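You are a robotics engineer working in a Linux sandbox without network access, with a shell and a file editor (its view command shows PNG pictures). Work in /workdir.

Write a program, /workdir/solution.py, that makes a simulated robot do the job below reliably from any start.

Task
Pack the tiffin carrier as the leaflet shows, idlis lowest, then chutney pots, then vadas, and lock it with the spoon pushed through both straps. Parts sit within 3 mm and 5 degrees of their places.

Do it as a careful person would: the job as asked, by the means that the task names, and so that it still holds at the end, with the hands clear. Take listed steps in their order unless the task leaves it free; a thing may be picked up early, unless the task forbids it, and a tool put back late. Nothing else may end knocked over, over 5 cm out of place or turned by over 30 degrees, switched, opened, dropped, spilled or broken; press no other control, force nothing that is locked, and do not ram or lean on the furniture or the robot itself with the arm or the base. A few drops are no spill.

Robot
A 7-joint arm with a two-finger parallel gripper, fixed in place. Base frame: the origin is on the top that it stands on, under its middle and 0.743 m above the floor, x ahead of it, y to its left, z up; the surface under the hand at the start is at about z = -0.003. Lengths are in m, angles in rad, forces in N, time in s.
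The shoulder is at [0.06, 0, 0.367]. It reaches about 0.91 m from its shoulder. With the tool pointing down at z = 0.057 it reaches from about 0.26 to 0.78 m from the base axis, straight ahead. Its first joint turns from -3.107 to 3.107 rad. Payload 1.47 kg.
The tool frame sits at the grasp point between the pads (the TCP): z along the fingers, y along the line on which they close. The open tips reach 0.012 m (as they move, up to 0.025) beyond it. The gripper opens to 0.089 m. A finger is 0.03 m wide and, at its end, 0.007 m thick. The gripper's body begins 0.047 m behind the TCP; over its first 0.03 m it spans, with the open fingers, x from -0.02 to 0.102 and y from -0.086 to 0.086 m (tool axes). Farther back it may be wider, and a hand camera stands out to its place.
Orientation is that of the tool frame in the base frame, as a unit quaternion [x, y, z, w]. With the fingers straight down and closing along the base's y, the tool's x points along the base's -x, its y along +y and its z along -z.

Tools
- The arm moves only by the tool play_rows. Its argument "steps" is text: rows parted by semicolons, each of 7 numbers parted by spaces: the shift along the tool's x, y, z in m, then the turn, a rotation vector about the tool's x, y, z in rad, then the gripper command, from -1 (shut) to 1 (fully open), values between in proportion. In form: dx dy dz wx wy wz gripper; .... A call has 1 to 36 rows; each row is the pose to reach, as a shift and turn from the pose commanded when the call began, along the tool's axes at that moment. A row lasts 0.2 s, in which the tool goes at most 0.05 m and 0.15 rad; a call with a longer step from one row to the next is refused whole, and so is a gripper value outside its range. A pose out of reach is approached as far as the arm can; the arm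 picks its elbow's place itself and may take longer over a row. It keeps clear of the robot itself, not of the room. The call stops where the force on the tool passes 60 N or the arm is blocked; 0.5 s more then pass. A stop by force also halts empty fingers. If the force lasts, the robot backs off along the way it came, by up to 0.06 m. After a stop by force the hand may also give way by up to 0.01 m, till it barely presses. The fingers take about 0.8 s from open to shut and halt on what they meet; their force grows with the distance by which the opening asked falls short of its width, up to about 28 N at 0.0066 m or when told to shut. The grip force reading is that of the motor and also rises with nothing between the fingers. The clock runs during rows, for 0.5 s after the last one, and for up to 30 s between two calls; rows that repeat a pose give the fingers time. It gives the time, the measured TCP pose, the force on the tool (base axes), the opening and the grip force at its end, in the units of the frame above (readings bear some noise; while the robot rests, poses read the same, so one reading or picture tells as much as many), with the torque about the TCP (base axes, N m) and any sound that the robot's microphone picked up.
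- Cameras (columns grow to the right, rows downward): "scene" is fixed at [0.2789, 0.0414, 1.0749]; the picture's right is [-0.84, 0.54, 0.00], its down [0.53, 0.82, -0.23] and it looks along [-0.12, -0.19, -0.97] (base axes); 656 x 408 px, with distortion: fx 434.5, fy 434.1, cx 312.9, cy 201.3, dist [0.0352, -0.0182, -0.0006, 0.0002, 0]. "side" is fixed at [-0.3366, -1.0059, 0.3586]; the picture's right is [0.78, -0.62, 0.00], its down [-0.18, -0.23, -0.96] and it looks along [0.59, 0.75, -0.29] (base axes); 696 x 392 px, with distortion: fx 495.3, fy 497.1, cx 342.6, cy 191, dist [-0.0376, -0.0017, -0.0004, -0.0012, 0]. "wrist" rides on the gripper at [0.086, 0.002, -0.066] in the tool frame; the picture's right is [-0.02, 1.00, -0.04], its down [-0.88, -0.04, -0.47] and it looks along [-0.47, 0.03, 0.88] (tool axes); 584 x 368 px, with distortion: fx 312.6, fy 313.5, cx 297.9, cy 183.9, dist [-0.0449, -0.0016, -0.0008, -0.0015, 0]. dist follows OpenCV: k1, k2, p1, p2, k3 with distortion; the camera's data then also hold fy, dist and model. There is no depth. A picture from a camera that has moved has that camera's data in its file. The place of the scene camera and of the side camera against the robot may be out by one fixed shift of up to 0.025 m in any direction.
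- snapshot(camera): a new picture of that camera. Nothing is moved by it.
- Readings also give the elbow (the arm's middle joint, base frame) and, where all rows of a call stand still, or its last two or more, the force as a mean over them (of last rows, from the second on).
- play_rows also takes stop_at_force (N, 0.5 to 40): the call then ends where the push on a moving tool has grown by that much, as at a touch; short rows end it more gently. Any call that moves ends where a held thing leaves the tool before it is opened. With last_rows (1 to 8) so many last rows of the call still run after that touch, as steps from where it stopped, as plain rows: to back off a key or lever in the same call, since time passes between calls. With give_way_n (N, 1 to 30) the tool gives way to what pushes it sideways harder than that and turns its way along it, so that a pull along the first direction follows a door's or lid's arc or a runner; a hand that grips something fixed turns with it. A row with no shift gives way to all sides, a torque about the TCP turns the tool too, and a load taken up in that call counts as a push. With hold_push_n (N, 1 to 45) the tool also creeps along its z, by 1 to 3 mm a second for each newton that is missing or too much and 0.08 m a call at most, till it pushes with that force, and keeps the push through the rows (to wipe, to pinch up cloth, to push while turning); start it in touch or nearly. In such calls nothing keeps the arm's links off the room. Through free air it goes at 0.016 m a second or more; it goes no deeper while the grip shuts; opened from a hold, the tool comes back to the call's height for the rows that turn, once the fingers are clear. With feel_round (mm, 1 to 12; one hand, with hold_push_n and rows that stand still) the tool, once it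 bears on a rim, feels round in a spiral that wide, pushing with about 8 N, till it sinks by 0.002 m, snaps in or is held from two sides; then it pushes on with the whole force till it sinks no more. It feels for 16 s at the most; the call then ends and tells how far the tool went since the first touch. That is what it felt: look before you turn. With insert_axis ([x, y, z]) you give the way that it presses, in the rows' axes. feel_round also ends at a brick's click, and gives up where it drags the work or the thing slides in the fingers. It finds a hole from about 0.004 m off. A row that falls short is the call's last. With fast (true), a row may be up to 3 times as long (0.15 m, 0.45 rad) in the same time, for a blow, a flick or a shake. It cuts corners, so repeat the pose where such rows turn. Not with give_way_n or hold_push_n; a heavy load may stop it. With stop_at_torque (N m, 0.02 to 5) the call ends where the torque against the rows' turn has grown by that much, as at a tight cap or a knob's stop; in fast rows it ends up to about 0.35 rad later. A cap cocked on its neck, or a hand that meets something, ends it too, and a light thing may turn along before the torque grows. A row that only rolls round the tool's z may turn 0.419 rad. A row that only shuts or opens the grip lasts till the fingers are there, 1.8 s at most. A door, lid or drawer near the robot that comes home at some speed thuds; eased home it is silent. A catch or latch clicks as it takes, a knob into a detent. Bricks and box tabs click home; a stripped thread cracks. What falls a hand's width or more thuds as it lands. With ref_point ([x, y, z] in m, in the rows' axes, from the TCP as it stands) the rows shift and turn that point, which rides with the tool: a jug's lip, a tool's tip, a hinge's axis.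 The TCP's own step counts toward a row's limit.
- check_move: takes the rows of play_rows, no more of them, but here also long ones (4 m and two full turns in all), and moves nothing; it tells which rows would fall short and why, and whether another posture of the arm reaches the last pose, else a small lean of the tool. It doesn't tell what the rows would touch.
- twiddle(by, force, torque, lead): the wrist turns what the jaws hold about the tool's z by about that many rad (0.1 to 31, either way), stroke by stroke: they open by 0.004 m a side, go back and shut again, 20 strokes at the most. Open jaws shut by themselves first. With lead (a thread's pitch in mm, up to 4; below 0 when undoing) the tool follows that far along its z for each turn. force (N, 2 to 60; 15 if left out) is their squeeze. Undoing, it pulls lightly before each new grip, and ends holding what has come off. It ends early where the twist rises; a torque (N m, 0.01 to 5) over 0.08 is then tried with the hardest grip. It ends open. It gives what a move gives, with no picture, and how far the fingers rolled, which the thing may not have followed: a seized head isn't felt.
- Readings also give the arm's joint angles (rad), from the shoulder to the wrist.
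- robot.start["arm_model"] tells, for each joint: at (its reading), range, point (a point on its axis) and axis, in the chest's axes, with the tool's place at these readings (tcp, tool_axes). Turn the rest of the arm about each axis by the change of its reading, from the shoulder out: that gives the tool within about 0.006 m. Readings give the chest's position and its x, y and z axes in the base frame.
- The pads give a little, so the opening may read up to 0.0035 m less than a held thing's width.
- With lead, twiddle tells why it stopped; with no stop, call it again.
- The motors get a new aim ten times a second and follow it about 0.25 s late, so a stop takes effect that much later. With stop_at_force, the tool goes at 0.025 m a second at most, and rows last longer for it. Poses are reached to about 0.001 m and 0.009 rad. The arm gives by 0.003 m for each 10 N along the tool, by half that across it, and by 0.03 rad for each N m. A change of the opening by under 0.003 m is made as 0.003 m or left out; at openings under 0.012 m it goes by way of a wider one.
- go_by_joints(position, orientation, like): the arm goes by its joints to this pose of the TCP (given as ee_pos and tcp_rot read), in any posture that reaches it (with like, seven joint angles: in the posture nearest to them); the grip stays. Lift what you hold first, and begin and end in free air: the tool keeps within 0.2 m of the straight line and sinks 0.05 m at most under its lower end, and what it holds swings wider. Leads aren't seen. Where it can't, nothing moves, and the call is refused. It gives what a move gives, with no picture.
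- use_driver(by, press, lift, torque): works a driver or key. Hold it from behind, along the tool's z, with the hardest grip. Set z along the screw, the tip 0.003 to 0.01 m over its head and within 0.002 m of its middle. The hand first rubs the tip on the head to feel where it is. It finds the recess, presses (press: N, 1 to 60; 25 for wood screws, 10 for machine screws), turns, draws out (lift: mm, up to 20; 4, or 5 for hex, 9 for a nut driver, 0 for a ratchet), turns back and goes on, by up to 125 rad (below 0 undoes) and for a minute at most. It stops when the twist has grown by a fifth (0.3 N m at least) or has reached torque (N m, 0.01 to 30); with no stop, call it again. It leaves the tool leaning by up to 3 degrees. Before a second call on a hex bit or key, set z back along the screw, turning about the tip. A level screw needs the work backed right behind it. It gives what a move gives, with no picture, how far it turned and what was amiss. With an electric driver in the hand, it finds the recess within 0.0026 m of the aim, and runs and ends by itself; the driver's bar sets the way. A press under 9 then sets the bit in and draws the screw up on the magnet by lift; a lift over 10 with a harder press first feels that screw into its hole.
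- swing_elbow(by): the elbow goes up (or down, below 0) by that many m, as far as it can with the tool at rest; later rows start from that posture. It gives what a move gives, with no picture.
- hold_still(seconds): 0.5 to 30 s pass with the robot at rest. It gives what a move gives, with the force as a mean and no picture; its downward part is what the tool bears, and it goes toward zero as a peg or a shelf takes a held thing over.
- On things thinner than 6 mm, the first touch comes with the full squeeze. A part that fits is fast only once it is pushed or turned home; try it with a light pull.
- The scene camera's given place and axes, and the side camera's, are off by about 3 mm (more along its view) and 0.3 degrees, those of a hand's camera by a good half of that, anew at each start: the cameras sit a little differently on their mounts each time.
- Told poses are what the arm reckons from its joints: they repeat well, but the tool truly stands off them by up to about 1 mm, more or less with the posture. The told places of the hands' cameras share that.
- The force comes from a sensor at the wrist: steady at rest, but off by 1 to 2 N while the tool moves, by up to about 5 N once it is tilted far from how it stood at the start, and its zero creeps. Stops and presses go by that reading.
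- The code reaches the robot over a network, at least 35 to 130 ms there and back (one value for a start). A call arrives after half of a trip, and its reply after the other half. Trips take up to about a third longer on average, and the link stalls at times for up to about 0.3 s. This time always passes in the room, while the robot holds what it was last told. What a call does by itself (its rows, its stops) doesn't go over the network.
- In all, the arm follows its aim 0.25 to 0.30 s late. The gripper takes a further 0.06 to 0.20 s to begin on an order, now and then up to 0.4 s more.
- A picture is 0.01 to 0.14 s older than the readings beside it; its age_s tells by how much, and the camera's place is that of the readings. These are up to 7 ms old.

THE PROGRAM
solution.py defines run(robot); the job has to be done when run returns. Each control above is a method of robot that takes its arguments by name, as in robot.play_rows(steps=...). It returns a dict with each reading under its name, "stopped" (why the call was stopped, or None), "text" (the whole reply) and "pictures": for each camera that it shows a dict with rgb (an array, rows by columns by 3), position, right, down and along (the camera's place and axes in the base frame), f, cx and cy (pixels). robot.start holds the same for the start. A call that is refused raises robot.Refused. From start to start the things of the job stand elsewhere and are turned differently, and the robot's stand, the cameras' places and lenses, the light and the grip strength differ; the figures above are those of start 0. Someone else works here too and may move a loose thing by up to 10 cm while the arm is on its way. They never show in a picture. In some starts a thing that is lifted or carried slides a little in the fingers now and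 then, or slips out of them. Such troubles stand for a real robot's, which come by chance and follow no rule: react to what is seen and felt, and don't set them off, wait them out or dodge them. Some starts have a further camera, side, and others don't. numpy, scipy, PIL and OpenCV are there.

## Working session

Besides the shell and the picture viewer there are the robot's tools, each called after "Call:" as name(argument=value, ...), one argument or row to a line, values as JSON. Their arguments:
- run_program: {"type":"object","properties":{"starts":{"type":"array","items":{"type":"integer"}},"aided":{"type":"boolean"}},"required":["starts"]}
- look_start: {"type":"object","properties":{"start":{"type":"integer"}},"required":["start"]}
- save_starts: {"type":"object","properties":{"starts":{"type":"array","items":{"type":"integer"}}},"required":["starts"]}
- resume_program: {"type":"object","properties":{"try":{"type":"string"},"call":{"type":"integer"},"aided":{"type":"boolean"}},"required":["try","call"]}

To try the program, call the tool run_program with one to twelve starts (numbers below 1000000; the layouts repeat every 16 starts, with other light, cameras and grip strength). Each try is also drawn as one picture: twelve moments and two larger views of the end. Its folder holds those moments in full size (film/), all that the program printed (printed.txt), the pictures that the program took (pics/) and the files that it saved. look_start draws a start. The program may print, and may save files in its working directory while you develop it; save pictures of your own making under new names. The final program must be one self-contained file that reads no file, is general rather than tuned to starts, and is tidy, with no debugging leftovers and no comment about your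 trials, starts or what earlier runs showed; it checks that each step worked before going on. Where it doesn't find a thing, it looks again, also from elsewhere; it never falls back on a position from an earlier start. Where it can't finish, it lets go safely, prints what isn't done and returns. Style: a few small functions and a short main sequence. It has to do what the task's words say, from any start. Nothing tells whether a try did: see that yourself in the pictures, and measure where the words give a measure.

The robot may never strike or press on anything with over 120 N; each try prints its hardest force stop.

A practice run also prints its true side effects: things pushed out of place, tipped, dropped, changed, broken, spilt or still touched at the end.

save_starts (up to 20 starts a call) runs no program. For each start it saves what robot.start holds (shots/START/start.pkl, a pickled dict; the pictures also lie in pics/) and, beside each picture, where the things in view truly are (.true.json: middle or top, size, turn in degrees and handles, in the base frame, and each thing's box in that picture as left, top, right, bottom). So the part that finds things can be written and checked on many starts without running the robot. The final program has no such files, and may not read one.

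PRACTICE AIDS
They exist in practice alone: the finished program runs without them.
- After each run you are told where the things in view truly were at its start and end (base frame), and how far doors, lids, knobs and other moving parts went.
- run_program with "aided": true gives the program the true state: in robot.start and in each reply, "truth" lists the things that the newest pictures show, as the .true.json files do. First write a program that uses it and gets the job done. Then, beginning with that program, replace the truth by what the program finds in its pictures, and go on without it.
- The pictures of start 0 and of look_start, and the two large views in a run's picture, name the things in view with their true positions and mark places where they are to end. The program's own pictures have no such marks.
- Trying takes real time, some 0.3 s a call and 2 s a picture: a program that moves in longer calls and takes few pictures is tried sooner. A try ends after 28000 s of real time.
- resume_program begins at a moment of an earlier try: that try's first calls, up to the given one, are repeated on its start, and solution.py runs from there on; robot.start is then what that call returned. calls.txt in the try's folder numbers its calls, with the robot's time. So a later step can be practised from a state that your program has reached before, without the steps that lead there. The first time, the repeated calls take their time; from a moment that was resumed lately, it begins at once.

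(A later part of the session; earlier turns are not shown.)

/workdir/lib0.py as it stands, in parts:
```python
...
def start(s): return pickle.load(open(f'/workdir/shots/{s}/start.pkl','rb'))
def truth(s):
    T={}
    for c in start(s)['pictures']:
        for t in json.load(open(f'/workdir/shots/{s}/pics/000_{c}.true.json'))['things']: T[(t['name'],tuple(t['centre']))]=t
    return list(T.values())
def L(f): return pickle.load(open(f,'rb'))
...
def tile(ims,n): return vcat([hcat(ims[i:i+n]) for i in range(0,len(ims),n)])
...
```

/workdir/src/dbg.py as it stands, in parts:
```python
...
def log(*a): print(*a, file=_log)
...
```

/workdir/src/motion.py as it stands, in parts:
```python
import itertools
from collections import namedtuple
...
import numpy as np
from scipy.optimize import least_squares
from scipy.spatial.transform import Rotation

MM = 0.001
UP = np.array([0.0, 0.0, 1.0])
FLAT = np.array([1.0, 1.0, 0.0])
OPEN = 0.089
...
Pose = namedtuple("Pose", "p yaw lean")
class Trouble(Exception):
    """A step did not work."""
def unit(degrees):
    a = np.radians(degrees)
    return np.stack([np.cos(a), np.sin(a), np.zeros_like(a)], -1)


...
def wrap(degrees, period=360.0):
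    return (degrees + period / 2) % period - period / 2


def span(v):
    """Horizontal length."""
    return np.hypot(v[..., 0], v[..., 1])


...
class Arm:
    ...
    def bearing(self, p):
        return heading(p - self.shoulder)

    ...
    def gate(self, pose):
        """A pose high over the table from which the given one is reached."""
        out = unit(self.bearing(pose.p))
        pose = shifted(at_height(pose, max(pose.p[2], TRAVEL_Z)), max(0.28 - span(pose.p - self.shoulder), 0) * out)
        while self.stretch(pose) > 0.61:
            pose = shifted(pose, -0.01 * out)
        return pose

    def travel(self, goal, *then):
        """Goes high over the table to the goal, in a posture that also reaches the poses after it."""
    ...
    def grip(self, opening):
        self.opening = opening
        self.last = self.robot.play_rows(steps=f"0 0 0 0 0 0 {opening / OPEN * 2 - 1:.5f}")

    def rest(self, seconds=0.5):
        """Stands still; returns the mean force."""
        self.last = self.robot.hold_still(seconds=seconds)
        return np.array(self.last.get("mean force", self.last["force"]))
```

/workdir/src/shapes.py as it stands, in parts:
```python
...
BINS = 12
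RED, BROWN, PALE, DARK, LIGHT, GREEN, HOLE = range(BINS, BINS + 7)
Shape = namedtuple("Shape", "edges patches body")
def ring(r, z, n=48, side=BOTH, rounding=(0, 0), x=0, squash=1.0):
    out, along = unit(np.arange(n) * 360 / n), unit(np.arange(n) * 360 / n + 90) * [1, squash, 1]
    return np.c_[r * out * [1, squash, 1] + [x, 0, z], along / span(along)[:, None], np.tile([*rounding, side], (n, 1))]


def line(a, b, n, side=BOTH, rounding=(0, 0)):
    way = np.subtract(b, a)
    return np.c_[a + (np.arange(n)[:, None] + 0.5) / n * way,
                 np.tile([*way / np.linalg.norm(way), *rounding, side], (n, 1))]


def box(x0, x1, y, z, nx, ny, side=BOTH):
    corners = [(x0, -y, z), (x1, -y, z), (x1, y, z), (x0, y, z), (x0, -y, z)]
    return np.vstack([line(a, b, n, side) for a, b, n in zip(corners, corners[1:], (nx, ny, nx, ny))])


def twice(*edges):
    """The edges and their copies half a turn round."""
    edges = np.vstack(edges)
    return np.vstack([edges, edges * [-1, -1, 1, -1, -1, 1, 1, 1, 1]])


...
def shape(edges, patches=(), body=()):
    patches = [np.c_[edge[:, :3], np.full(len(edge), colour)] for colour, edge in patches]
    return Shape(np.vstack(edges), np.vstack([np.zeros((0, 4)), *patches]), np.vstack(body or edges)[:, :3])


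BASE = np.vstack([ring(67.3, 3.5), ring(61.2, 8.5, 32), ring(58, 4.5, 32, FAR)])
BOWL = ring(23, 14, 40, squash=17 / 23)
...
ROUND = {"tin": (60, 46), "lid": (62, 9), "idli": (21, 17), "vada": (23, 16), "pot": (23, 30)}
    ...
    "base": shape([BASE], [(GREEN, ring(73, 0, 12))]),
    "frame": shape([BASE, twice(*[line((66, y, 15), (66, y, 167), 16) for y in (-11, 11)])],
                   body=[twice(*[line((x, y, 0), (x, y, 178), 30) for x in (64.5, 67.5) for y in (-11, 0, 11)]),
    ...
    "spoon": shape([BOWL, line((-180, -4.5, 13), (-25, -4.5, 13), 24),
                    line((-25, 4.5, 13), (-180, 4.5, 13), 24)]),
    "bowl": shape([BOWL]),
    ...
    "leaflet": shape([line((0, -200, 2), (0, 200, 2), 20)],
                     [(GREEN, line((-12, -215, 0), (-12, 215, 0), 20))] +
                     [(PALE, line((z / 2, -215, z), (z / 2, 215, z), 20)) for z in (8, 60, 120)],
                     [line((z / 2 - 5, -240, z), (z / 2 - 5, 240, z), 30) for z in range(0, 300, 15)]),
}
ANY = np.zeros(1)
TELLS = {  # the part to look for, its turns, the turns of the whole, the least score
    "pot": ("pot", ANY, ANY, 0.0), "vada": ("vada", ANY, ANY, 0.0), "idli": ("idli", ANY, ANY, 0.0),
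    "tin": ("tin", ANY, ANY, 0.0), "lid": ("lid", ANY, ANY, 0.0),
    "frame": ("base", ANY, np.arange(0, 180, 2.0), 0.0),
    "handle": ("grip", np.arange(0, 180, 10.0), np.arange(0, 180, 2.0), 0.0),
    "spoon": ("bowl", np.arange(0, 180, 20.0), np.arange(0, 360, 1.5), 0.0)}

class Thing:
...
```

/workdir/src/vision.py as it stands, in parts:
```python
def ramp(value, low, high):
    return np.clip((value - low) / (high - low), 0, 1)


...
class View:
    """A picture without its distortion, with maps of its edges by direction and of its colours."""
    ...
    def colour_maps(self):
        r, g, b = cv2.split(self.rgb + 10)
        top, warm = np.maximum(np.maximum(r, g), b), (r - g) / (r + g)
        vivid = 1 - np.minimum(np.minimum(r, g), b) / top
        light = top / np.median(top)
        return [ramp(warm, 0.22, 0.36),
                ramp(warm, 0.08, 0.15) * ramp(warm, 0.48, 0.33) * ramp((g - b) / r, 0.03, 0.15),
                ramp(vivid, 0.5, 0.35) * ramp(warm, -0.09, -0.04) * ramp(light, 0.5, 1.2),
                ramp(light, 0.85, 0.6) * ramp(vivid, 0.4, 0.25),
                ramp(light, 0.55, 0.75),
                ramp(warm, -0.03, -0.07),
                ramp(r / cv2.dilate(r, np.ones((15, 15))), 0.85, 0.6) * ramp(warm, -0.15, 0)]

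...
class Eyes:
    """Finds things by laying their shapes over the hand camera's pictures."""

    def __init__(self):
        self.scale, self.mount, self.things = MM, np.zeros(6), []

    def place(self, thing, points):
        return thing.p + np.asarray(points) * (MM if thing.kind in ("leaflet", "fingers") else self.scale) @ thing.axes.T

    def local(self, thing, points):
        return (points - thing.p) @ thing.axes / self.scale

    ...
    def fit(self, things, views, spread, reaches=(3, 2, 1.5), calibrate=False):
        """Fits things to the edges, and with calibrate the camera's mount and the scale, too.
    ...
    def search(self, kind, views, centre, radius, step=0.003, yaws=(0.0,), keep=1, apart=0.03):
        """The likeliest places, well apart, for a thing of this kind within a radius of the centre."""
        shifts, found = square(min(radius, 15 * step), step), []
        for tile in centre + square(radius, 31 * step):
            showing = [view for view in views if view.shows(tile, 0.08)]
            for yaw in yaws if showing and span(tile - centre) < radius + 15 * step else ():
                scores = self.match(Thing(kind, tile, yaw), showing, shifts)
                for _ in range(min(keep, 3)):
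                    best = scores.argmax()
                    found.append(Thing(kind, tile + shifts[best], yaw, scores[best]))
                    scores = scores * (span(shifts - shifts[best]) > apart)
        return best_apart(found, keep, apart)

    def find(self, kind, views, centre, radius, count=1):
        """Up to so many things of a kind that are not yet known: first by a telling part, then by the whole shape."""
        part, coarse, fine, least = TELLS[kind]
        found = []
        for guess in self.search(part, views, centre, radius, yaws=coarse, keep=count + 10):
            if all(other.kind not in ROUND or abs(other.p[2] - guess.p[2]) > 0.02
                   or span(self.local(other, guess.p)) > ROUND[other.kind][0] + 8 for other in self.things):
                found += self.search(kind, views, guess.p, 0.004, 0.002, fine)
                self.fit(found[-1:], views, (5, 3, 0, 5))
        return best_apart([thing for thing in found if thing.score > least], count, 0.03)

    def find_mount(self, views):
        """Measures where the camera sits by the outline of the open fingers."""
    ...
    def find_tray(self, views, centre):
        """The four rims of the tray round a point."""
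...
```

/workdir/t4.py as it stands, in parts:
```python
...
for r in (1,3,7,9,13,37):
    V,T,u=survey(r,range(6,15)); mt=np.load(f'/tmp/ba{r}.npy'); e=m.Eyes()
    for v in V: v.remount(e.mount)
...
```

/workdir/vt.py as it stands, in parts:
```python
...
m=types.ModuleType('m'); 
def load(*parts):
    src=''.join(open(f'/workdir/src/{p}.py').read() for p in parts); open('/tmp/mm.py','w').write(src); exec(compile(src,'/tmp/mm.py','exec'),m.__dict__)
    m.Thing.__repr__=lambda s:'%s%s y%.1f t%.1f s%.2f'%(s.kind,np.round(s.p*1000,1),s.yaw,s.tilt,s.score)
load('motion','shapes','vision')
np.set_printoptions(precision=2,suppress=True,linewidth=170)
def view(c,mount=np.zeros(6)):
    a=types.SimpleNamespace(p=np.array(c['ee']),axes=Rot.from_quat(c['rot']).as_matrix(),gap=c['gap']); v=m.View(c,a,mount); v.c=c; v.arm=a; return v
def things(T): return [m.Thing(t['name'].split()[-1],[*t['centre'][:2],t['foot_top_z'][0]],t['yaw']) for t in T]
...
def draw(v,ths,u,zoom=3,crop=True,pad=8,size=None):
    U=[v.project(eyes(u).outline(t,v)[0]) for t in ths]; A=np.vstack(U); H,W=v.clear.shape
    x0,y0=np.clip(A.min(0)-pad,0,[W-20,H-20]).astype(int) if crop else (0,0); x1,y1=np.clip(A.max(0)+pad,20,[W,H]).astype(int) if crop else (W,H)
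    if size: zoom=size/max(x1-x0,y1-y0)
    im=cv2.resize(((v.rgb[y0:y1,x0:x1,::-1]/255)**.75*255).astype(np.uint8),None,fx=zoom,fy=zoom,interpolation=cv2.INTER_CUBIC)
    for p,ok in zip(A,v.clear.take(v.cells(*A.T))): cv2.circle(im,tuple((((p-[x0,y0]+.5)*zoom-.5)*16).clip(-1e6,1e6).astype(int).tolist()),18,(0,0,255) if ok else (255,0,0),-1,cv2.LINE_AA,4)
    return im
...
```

View /tmp/a.png

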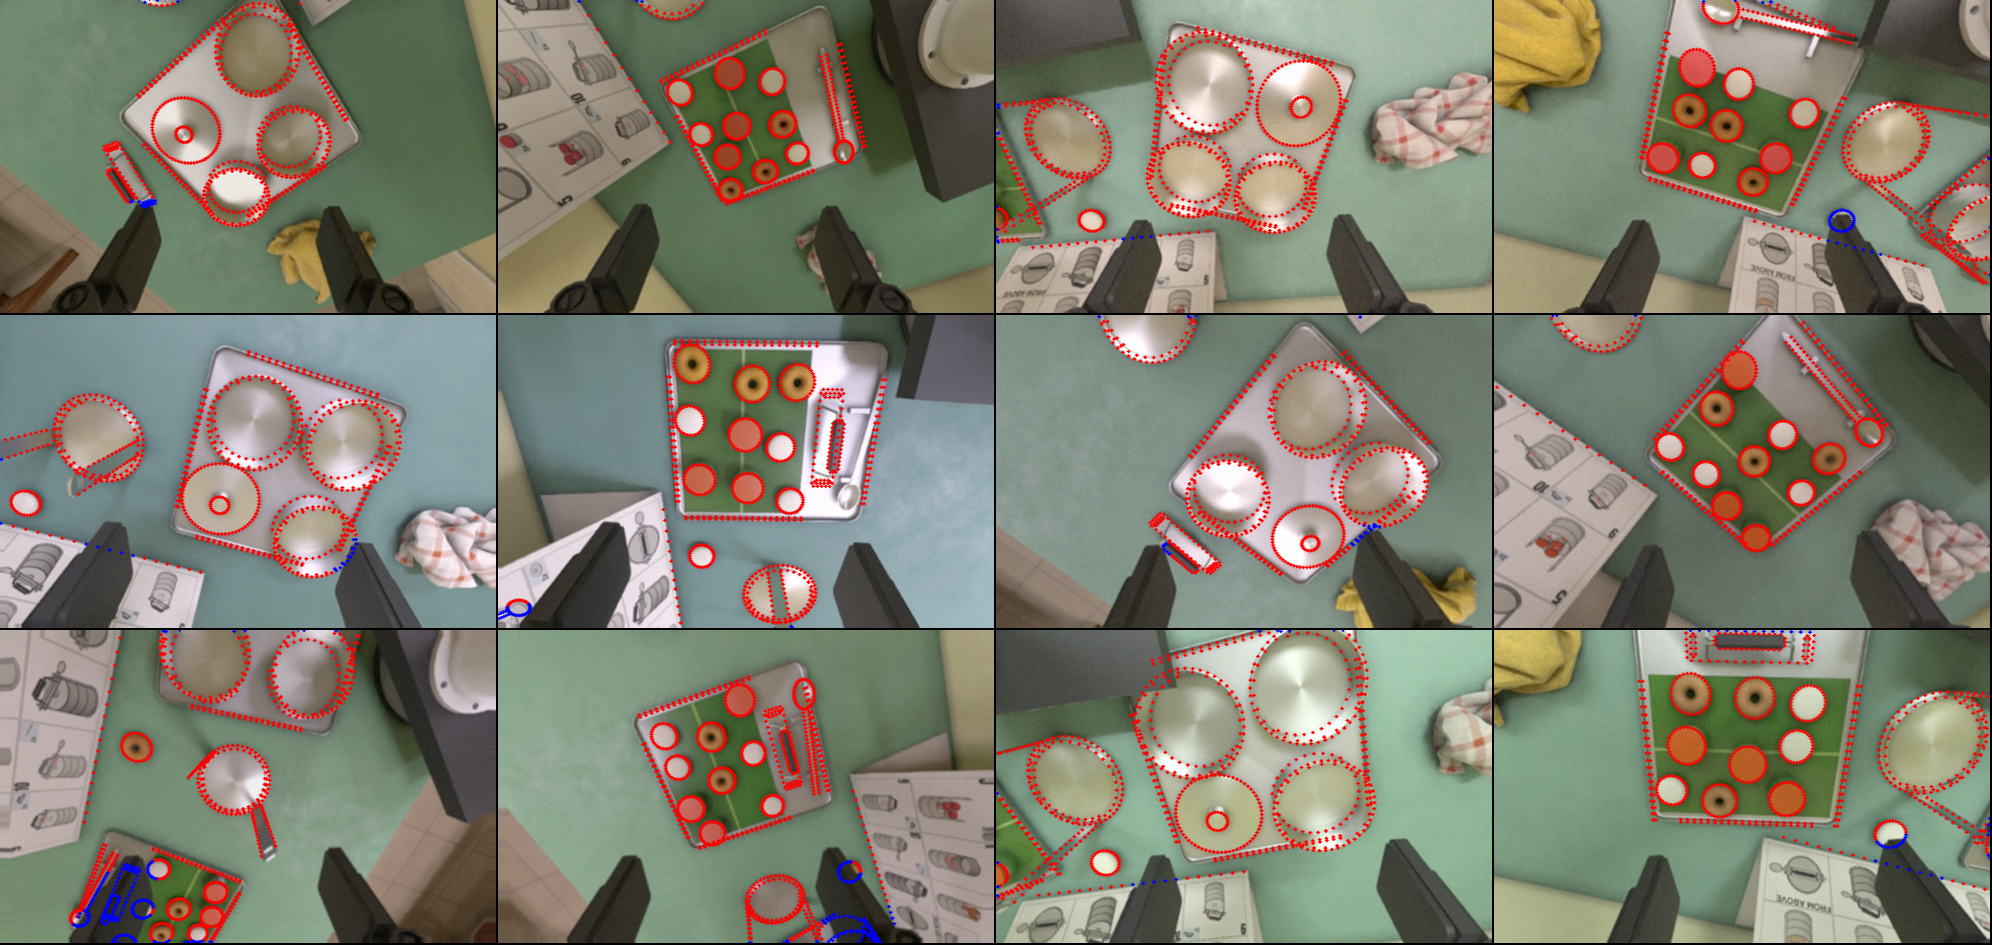

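```bash
cd /workdir
python3 - <<'E'
s=open('src/shapes.py').read()
s=s.replace('''shape([BASE, twice(*[line((66, y, 15), (66, y, 167), 16) for y in (-11, 11)])],''','''shape([BASE, twice(*[line((x, y, 20), (x, y, 169), 10) for x in (64.5, 67.5) for y in (-11, 11)],
                                *[line((x, -5, 175), (x, 5, 175), 4) for x in (64.5, 67.5)])],''')
s=s.replace('''line((-25, 4.5, 13), (-180, 4.5, 13), 24)]),''','''line((-25, 4.5, 13), (-180, 4.5, 13), 24)],
                   body=[BOWL, box(-189, -23, 4.5, 15, 40, 2)]),''')
s=s.replace('"pot": ("pot", ANY, ANY, 0.0), "vada": ("vada", ANY, ANY, 0.0), "idli": ("idli", ANY, ANY, 0.0)','"pot": ("pot", ANY, ANY, 0.45), "vada": ("vada", ANY, ANY, 0.48), "idli": ("idli", ANY, ANY, 0.52)')
s=s.replace('"tin": ("tin", ANY, ANY, 0.0), "lid": ("lid", ANY, ANY, 0.0)','"tin": ("tin", ANY, ANY, 0.22), "lid": ("lid", ANY, ANY, 0.27)').replace('np.arange(0, 180, 2.0), 0.0','np.arange(0, 180, 2.0), 0.3').replace('1.5), 0.0','1.5), 0.35')
open('src/shapes.py','w').write(s)
s=open('src/vision.py').read()
s=s.replace('''    def __init__(self):
        self.scale, self.mount, self.things = MM, np.zeros(6), []
''','''    def __init__(self, arm):
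        self.arm, self.scale, self.mount, self.things = arm, MM, np.zeros(6), []

    def all(self, *kinds):
        return [thing for thing in self.things if thing.kind in kinds]

    def look(self):
        self.arm.rest()
        return View(self.arm.robot.snapshot(camera="wrist")["pictures"]["wrist"], self.arm, self.mount)

    def look_round(self, p):
        """Three pictures from high above a point."""
        views = []
        for side, back, lean in ((80, 0.06, 0), (180, 0.0, 20), (280, 0.06, 0)):
            yaw = self.arm.bearing(p) + side
            with contextlib.suppress(Trouble):
                self.arm.travel(self.arm.gate(Pose(p - back * unit(yaw), yaw, lean)))
                views.append(self.look())
        return views
''')
a=s.index('            if all(other.kind not in ROUND'); b=s.index('                found += self.search(kind')
s=s[:a]+'''            if not any(self.covers(other, guess.p) for other in self.things):
'''+s[b:]
s=s.replace('''    def find(self''','''    def covers(self, thing, p):
        """Whether a known thing takes up this place."""
        q = self.local(thing, p)
        if thing.kind in ROUND:
            return span(q) < ROUND[thing.kind][0] + 8 and -8 < q[2] < (4 if thing.kind == "tin" else 12)
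        return q[0] > 0 and abs(q[1]) < 300 if thing.kind == "leaflet" else thing.kind == "spoon" and span(q) < 25

    def find(self''')
open('src/vision.py','w').write(s)
s=open('src/motion.py').read()
s=s.replace('import itertools','import contextlib\nimport itertools').replace('from scipy.optimize import least_squares\n','')
open('src/motion.py','w').write(s)
s=open('vt.py').read()
s=s.replace("m.Eyes()","m.Eyes(None)").replace("load('motion','shapes','vision')","load('motion','shapes','vision','bench'); m.log=lambda *a:None")
open('vt.py','w').write(s)
E
cat > src/bench.py <<'E'


COUNTS = {"pot": 3, "vada": 3, "tin": 3, "frame": 1, "lid": 1, "handle": 1, "spoon": 1, "idli": 4}
STAND = np.vstack([box(-147, 147, 141, z, 40, 40) for z in (45, 65, 85, 100)] +
                  [ring(80, z, 24, x=60) for z in range(100, 450, 25)])[:, :3] * MM


class Bench(Eyes):
    """Where everything on the table is."""

    def __init__(self, arm):
        super().__init__(arm)
        self.table, self.trays, self.packed = 0.0, [], []

    @property
    def frame(self):
        return self.all("frame")[0]

    def middle(self, *kinds):
        return np.mean([thing.p for thing in self.all(*kinds)], 0) * FLAT + self.table * UP

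    def missing(self):
        return [kind for kind, count in COUNTS.items() if len(self.all(kind)) < count]

    def add(self, kinds, views, centre, radius):
        """Adds what is missing of these kinds and shows in the views."""
        for kind in kinds:
            if kind in self.missing():
                self.things += self.find(kind, views, centre + 2 * MM * UP, radius, COUNTS[kind] - len(self.all(kind)))

    def calibrate(self, views):
        for _ in range(2):
            self.fit(self.all(*COUNTS), views, (5, 5, 0, 2), calibrate=True)
        if self.all("pot", "tin"):
            self.table = np.median([thing.p[2] for thing in self.all("pot", "tin")]) - 4 * MM

    def survey(self):
        """Looks from above where the scene camera points, then above the trays, then round about."""
        camera = self.arm.robot.start["pictures"]["scene"]
        aim = camera["position"] - np.multiply(camera["along"], camera["position"][2] / camera["along"][2])
        self.arm.grip(OPEN)
        views = self.look_round(aim)
        self.find_mount(views)
        spots = []
        for kinds in (("pot", "vada"), ("tin", "frame")):
            self.add(kinds, views, aim + self.table * UP, 0.55)
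            spots.append(self.middle(kinds[0]) if self.all(kinds[0]) else 2 * aim - np.mean([aim] + spots, 0))
            views += self.look_round(spots[-1])
            self.calibrate(views)
        nearer = -0.12 * unit(self.arm.bearing(aim))
        for spot in spots + [aim]:
            self.take_stock(views, aim + self.table * UP)
            if not self.missing():
                return
            views += self.look_round(spot + nearer)
        raise Trouble("not found: " + ", ".join(self.missing()))

    def take_stock(self, views, centre):
        self.things = []
        self.add(("pot", "vada", "tin", "frame"), views, centre, 0.55)
        self.calibrate(views)
        if self.all("frame") and self.all("pot") and self.all("tin"):
            food, tins = self.middle("pot", "vada"), self.middle("tin")
            self.things += self.search("leaflet", views, self.middle("frame"), 0.3, 0.01, np.arange(0, 360, 3.0))
            self.add(("spoon",), views, food, 0.2)
            self.add(COUNTS, views, centre, 0.55)
            self.calibrate(views)
            self.trays = [self.find_tray(views, p) for p in (food, tins)]
E
cat > src/exp.py <<'E'

def run(robot):
    b = Bench(Arm(robot))
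    try: b.survey()
    finally: report(b)
E
cat >> src/dbg.py <<'E'
Thing.__repr__ = lambda s: '%s%s y%.1f t%.1f s%.2f' % (s.kind, np.round(s.p * 1000, 1), s.yaw, s.tilt, s.score)
def true_of(t):
    c = [(np.array([*q['centre'][:2], q['foot_top_z'][0]]), q) for q in SPY.truth or [] if q['name'].split()[-1] == t.kind]
    if not c: return 'no truth'
    p, q = min(c, key=lambda c: np.linalg.norm(c[0] - t.p))
    return 'ERR %s tilt%s' % (np.round((t.p - p) * 1000, 1), q['tilt']) + (' dyaw%.1f' % wrap(t.yaw - q['yaw'], 180) if t.kind in ('frame', 'handle') else '')
def report(b):
    SPY.truth = SPY.start.get('truth')
    for t in b.things: log('stock', t, true_of(t))
    log('scale', b.scale * 1000, [q['size'][2] / .175 for q in SPY.truth or [] if 'frame' in q['name']], 'table', b.table, 'mount', b.mount * 1000, [[round(r.score, 2) for r in t] for t in b.trays])
    pickle.dump(dict(things=[vars(t) for t in b.things], trays=[[vars(r) for r in t] for t in b.trays], scale=b.scale, mount=b.mount, table=b.table), open('bench.pkl', 'wb'))
E
cat > mk <<'E'
#!/bin/bash
cd /workdir/src; cat motion.py shapes.py vision.py bench.py "$@" > ../solution.py; python3 -m py_compile ../solution.py
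E
chmod +x mk; ./mk exp.py dbg.py; sed -i 's/view.shows(tile, 0.08)/view.shows(tile, 25 * step)/' src/vision.py; ./mk exp.py dbg.py
```

```text
(no output)
```

Call:
run_program(
  starts=[2,13],
)

```text
start 2: the program ran to its end; ended at 41 s after 39 calls; force stops 0; side effects: none; picture: runs/016_start2/film.png
truly, at the start (base frame, m): tiffin frame middle [0.315, -0.267, 0.092], turned 104.0 degrees; tiffin tin middle [0.229, 0.056, 0.028], turned -62.0 degrees; tiffin tin middle [0.408, -0.076, 0.028], turned -132.0 degrees; tiffin tin middle [0.376, 0.063, 0.028], turned -75.0 degrees; tiffin lid middle [0.242, -0.087, 0.018], turned 130.0 degrees; idli middle [0.466, -0.363, 0.015], turned -125.0 degrees; idli middle [0.522, -0.436, 0.015], turned -130.0 degrees; idli middle [0.531, -0.502, 0.015], turned -10.0 degrees; idli middle [0.583, -0.536, 0.015], turned -160.0 degrees; chutney pot middle [0.469, -0.498, 0.02], turned -10.0 degrees; chutney pot middle [0.367, -0.514, 0.02], turned 51.0 degrees; chutney pot middle [0.425, -0.424, 0.02], turned 104.0 degrees; vada middle [0.336, -0.444, 0.015], turned 136.0 degrees; vada middle [0.408, -0.594, 0.015], turned -164.0 degrees; vada middle [0.499, -0.555, 0.015], turned 173.0 degrees; tiffin handle middle [0.257, -0.654, 0.026], turned -93.0 degrees
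truly, at the end (base frame, m): tiffin frame middle [0.315, -0.267, 0.092], turned 104.0 degrees; tiffin tin middle [0.229, 0.056, 0.028], turned -62.0 degrees; tiffin tin middle [0.408, -0.076, 0.028], turned -132.0 degrees; tiffin tin middle [0.376, 0.063, 0.028], turned -75.0 degrees; tiffin lid middle [0.242, -0.087, 0.018], turned 130.0 degrees; idli middle [0.466, -0.363, 0.015], turned -125.0 degrees; idli middle [0.522, -0.436, 0.015], turned -130.0 degrees; idli middle [0.531, -0.502, 0.015], turned -10.0 degrees; idli middle [0.583, -0.536, 0.015], turned -160.0 degrees; chutney pot middle [0.469, -0.498, 0.02], turned -10.0 degrees; chutney pot middle [0.367, -0.514, 0.02], turned 51.0 degrees; chutney pot middle [0.425, -0.424, 0.02], turned 104.0 degrees; vada middle [0.336, -0.444, 0.015], turned 136.0 degrees; vada middle [0.408, -0.594, 0.015], turned -164.0 degrees; vada middle [0.499, -0.555, 0.015], turned 173.0 degrees; tiffin handle middle [0.257, -0.654, 0.026], turned -93.0 degrees

start 13: the program ran to its end; ended at 46 s after 38 calls; force stops 0; side effects: none; picture: runs/016_start13/film.png
truly, at the start (base frame, m): tiffin frame middle [0.408, -0.023, 0.077], turned 95.0 degrees; tiffin tin middle [0.214, -0.097, 0.018], turned -103.0 degrees; tiffin tin middle [0.328, -0.202, 0.018], turned -151.0 degrees; tiffin tin middle [0.228, -0.293, 0.018], turned 148.0 degrees; tiffin lid middle [0.123, -0.206, 0.009], turned 87.0 degrees; idli middle [0.72, 0.09, 0.005], turned -12.0 degrees; idli middle [0.632, 0.035, 0.005], turned -160.0 degrees; idli middle [0.673, 0.214, 0.005], turned -74.0 degrees; idli middle [0.721, 0.241, 0.005], turned -110.0 degrees; chutney pot middle [0.608, 0.181, 0.01], turned -178.0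 degrees; chutney pot middle [0.566, 0.138, 0.01], turned -69.0 degrees; chutney pot middle [0.797, 0.128, 0.01], turned 50.0 degrees; vada middle [0.507, -0.166, 0.001], turned -171.0 degrees; vada middle [0.663, 0.136, 0.005], turned -48.0 degrees; vada middle [0.734, 0.165, 0.005], turned 179.0 degrees; tiffin handle middle [0.735, 0.037, 0.019], turned -151.0 degrees
truly, at the end (base frame, m): tiffin frame middle [0.408, -0.023, 0.077], turned 95.0 degrees; tiffin tin middle [0.214, -0.097, 0.018], turned -103.0 degrees; tiffin tin middle [0.328, -0.202, 0.018], turned -151.0 degrees; tiffin tin middle [0.228, -0.293, 0.018], turned 148.0 degrees; tiffin lid middle [0.123, -0.206, 0.009], turned 87.0 degrees; idli middle [0.72, 0.09, 0.005], turned -12.0 degrees; idli middle [0.632, 0.035, 0.005], turned -160.0 degrees; idli middle [0.673, 0.214, 0.005], turned -74.0 degrees; idli middle [0.721, 0.241, 0.005], turned -110.0 degrees; chutney pot middle [0.608, 0.181, 0.01], turned -178.0 degrees; chutney pot middle [0.566, 0.138, 0.01], turned -69.0 degrees; chutney pot middle [0.797, 0.128, 0.01], turned 50.0 degrees; vada middle [0.507, -0.166, 0.001], turned -171.0 degrees; vada middle [0.663, 0.136, 0.005], turned -48.0 degrees; vada middle [0.734, 0.165, 0.005], turned 179.0 degrees; tiffin handle middle [0.735, 0.037, 0.019], turned -151.0 degrees
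```

```bash
cd /workdir; cat >> vt.py <<'E'
def bench(run):
    d=L(f'/workdir/runs/{run}/bench.pkl'); st=L(f'/workdir/runs/{run}/start.pkl'); b=m.Bench(m.Arm(types.SimpleNamespace(start=st)))
    def th(q): t=m.Thing('x',m.UP); vars(t).update(q); return t
    b.things=[th(q) for q in d['things']]; b.trays=[[th(q) for q in t] for t in d['trays']]; b.scale,b.mount,b.table=d['scale'],d['mount'],d['table']; return b
def pics(run,mount,idx): return [view(L(f'/workdir/runs/{run}/s{i:03d}.pkl'),mount) for i in idx]
def errs(b,T):
    TT=things(T); out=[]
    for k in m.COUNTS:
        E=[min((t.p-q.p for q in TT if q.kind==k),key=np.linalg.norm)*1000 for t in b.all(k) if k!='spoon']
        out.append('%s %.2f'%(k,min([t.score for t in b.all(k)]+[9]))+(' %.1f/%+.1f'%(m.span(np.array(E)).max(),np.mean(E,0)[2]) if E else ''))
    f=[t for t in T if 'frame' in t['name']][0]
    return '; '.join(out)+' | sc%.3f tb%+.1f'%(b.scale/f['size'][2]*175,(b.table-f['foot_top_z'][0])*1000)
E
cat > t6.py <<'E'
from vt import *
ims=[]
for run in sys.argv[1:]:
    b=bench(run); print(run,errs(b,truth(int(run.split('start')[1]))),b.mount*1000); V=pics(run,b.mount,range(9))
    ims+=[draw(V[k],b.things+sum(b.trays,[]),b,.85,False) for k in (0,1,3,4,5,6,7,8)]
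cv2.imwrite('/tmp/a.png',tile(ims,4))
E
python3 t6.py 016_start2 016_start13; tail -n1 runs/016*/log.txt
```

```text
016_start2 pot 0.74 1.4/-0.0; vada 0.65 1.4/+0.0; tin 0.35 1.6/+0.2; frame 0.42 1.0/+0.1; lid 0.44 0.6/+0.0; handle 0.56 1.4/+1.8; spoon 0.49; idli 0.76 1.4/+1.1 | sc1.004 tb+0.1 [ 1.23  0.46 -2.05  2.76  1.92  1.03]
016_start13 pot 0.71 2.2/-1.0; vada 0.74 2.4/-1.7; tin 0.33 5.5/-2.1; frame 0.41 1.3/-2.2; lid 0.38 4.0/-1.3; handle 0.50 1.7/-0.4; spoon 0.41; idli 0.77 1.4/-1.0 | sc1.003 tb-1.4 [ 1.51 -0.42  1.19  2.56  1.47  0.49]
==> runs/016_start13/log.txt <==
cpu 24.501299505

==> runs/016_start2/log.txt <==
cpu 19.688948849
```

View /tmp/a.png

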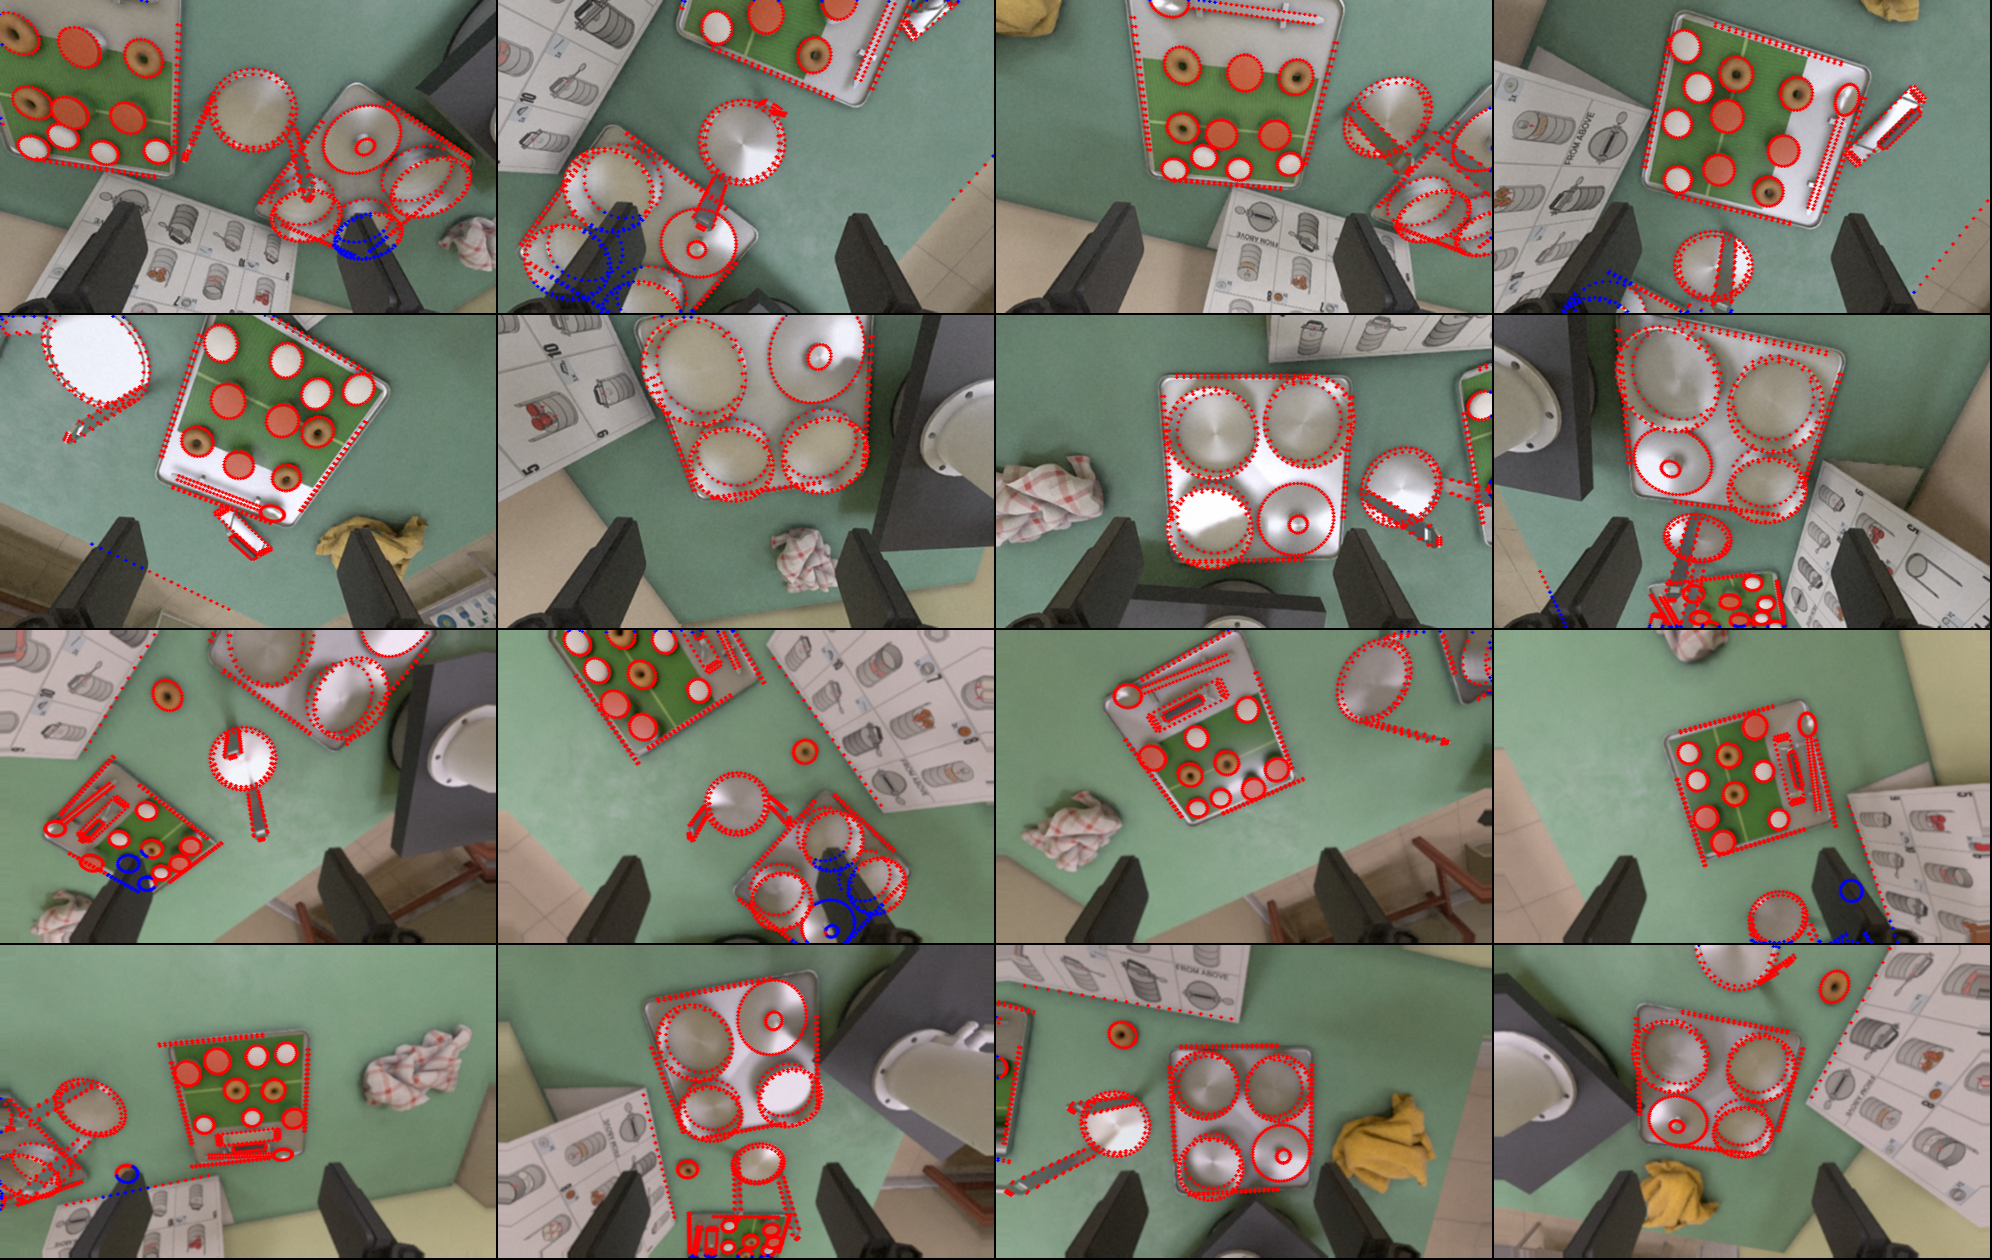

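```bash
cd /workdir; python3 - <<'E'
s=open('src/shapes.py').read()
s=s.replace('''[(GREEN, line((-12, -215, 0), (-12, 215, 0), 20))] +
''','''[(GREEN, line((-12, -215, 0), (-12, 215, 0), 20))] +
                     [(GREEN, line((0, y, 0), (40, y, 0), 10)) for y in (-240, 240)] +
''').replace('(PALE, line((z / 2, -215, z), (z / 2, 215, z), 20)) for z in (8, 60, 120)','(PRINT, line((z / 2, -215, z), (z / 2, 215, z), 20)) for z in (8, 60, 120)').replace('GREEN, HOLE = range(BINS, BINS + 7)','GREEN, HOLE, PRINT = range(BINS, BINS + 8)')
open('src/shapes.py','w').write(s)
s=open('src/vision.py').read()
s=s.replace('''ramp(warm, -0.15, 0)]''','''ramp(warm, -0.15, 0),
                ramp(cv2.erode(r, np.ones((25, 25))) / r, 0.9, 0.7) * pale]''')
s=s.replace('''                ramp(vivid, 0.5, 0.35) * ramp(warm, -0.09, -0.04) * ramp(light, 0.5, 1.2),
''','''                pale,
''').replace('''        return [ramp(warm, 0.22''','''        pale = ramp(vivid, 0.5, 0.35) * ramp(warm, -0.09, -0.04) * ramp(light, 0.5, 1.2)
        return [ramp(warm, 0.22''')
open('src/vision.py','w').write(s)
from vt import *
for run in('016_start2','016_start13'):
    b=bench(run); V=pics(run,b.mount,range(9)); print(b.search("leaflet", V, b.middle("frame"), 0.3, 0.01, np.arange(0, 360, 3.0),keep=2,apart=.25))
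T=things(truth(13))
for t in b.all('tin','lid','frame'):
    q=min((q for q in T if q.kind==t.kind),key=lambda q:np.linalg.norm(t.p-q.p)); print(t,(t.p-q.p)*1000)
    for k,v in enumerate(V):
        c=m.Thing(t.kind,[*t.p[:2],q.p[2]],t.yaw); b.fit([c],[v],(5,0,0,2))
        if c.score>.2: print('  ',k,np.round((c.p-q.p)[:2]*1000,1),end='')
    print()
print([t for t in truth(13) if 'tin' in t['name']][0])
E
```

```text
[leaflet[ 534.  -217.3    0.1] y9.0 t0.0 s0.68, leaflet[ 594.  -527.3    0.1] y24.0 t0.0 s0.60]
[leaflet[ 538.1 -224.3   -9.4] y-54.0 t0.0 s0.76, leaflet[ 778.1 -314.3   -9.4] y-165.0 t0.0 s0.57]
tin[ 328.7 -207.5   -7.5] y-0.0 t0.0 s0.33 [ 0.67 -5.47 -3.52]
   0 [ 0.4 -6.8]   1 [ 1.5 -3.3]   2 [ 1.7 -3.8]   5 [ 0.8 -2.2]   6 [-2.8 -3.2]   7 [ 1.1 -6.7]   8 [ 0.1 -2.9]
tin[214.1 -98.9  -5.3] y-0.0 t0.0 s0.33 [ 0.11 -1.93 -1.32]
   0 [ 0.7 -2.6]   1 [ 0.5 -1.5]   2 [ 0.7 -1.4]   6 [-2.6 -1.9]   7 [ 0.8 -2.1]   8 [ 0.  -1.8]
tin[ 227.  -296.8   -5.4] y0.0 t0.0 s0.33 [-1.01 -3.75 -1.4 ]
   1 [ 0.1 -2.7]   2 [ 1.2 -4.8]   6 [-3.1 -2.4]   7 [-0.3 -3.2]   8 [-0.6 -3. ]
frame[408.1 -24.3 -10.2] y94.9 t0.0 s0.41 [ 0.08 -1.27 -2.24]
   0 [-0.1 -2. ]   1 [ 0.5 -1.1]   2 [ 0.6 -0.9]   3 [ 1.2 -1.6]   4 [ 2.  -0.3]   5 [0.7 0.3]   6 [-3.9 -2.9]   7 [ 0.1 -2.6]   8 [-0.9 -1.2]
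lid[ 121.1 -209.5   -5.3] y-0.0 t0.0 s0.38 [-1.89 -3.52 -1.3 ]
   0 [ 0.5 -4.3]   1 [-1.7 -3.4]   2 [-0.6 -3.6]   6 [-2.8 -2.9]   7 [-0.3 -4.1]   8 [-1.4 -2.8]
{'name': 'tiffin tin', 'centre': [0.214, -0.097, 0.018], 'size': [0.12, 0.12, 0.045], 'yaw': -103.0, 'tilt': 0, 'foot_top_z': [-0.004, 0.041], 'box': [420, 182, 477, 219]}
```

```bash
cd /workdir; grep -n -B3 -A1 "left the tool" runs/01[15]_start[03]/log.txt | sed -E 's/ M \[[^]]*\]//; s/ q \[[^]]*\]//; s/ +/ /g; s/runs.//; s/.log.txt//' | cut -c1-170 | head -50
```

```text
011_start0-249- #202 hold t245 [ 272.9 -602.6 31.4] y109.9 l11.8 r0.4 F [0.17, 0.05, 0.35] g44.1/4.0 
011_start0-250- #203 snap s042
011_start0-251-locate idli[ 274. -607. 1.] y-150.0 [ 0. 0. -0.] [0]
011_start0:252: #204 play 5 t246 [ 271.7 -602.5 68.6] y110.3 l12.1 r0.3 F [-0.1, -0.2, -0.1] g42.9/0.0 stopped in row 4: the held thing left the tool; the commanded pose 
011_start0-253- #205 hold t248 [ 271.7 -602.5 68.6] y110.3 l12.1 r0.3 F [-0.08, -0.2, 0.03] g42.9/0.1 
--
011_start3-88- #72 snap s014
011_start3-89-locate idli[227. -16. 199.] y163.0 [-0.4 0.2 1. ] [0]
011_start3-90- #73 play 1 t91 [236.3 -9.7 228.9] y-136.9 l-6.1 r-0.1 F [-0.4, -0.2, -0.2] g44.1/3.6 
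011_start3:91: #74 play 19 stop_at=6 t99 [235.1 -7.6 48.3] y-137.0 l-6.1 r0.1 F [-0.6, -0.1, 1.7] g42.7/0.1 stopped in row 19: the held thing left the tool; the commanded
011_start3-92- #75 hold t100 [235.1 -7.7 48.4] y-137.0 l-6.1 r0.1 F [-0.39, -0.14, 1.53] g42.7/0.2 
```

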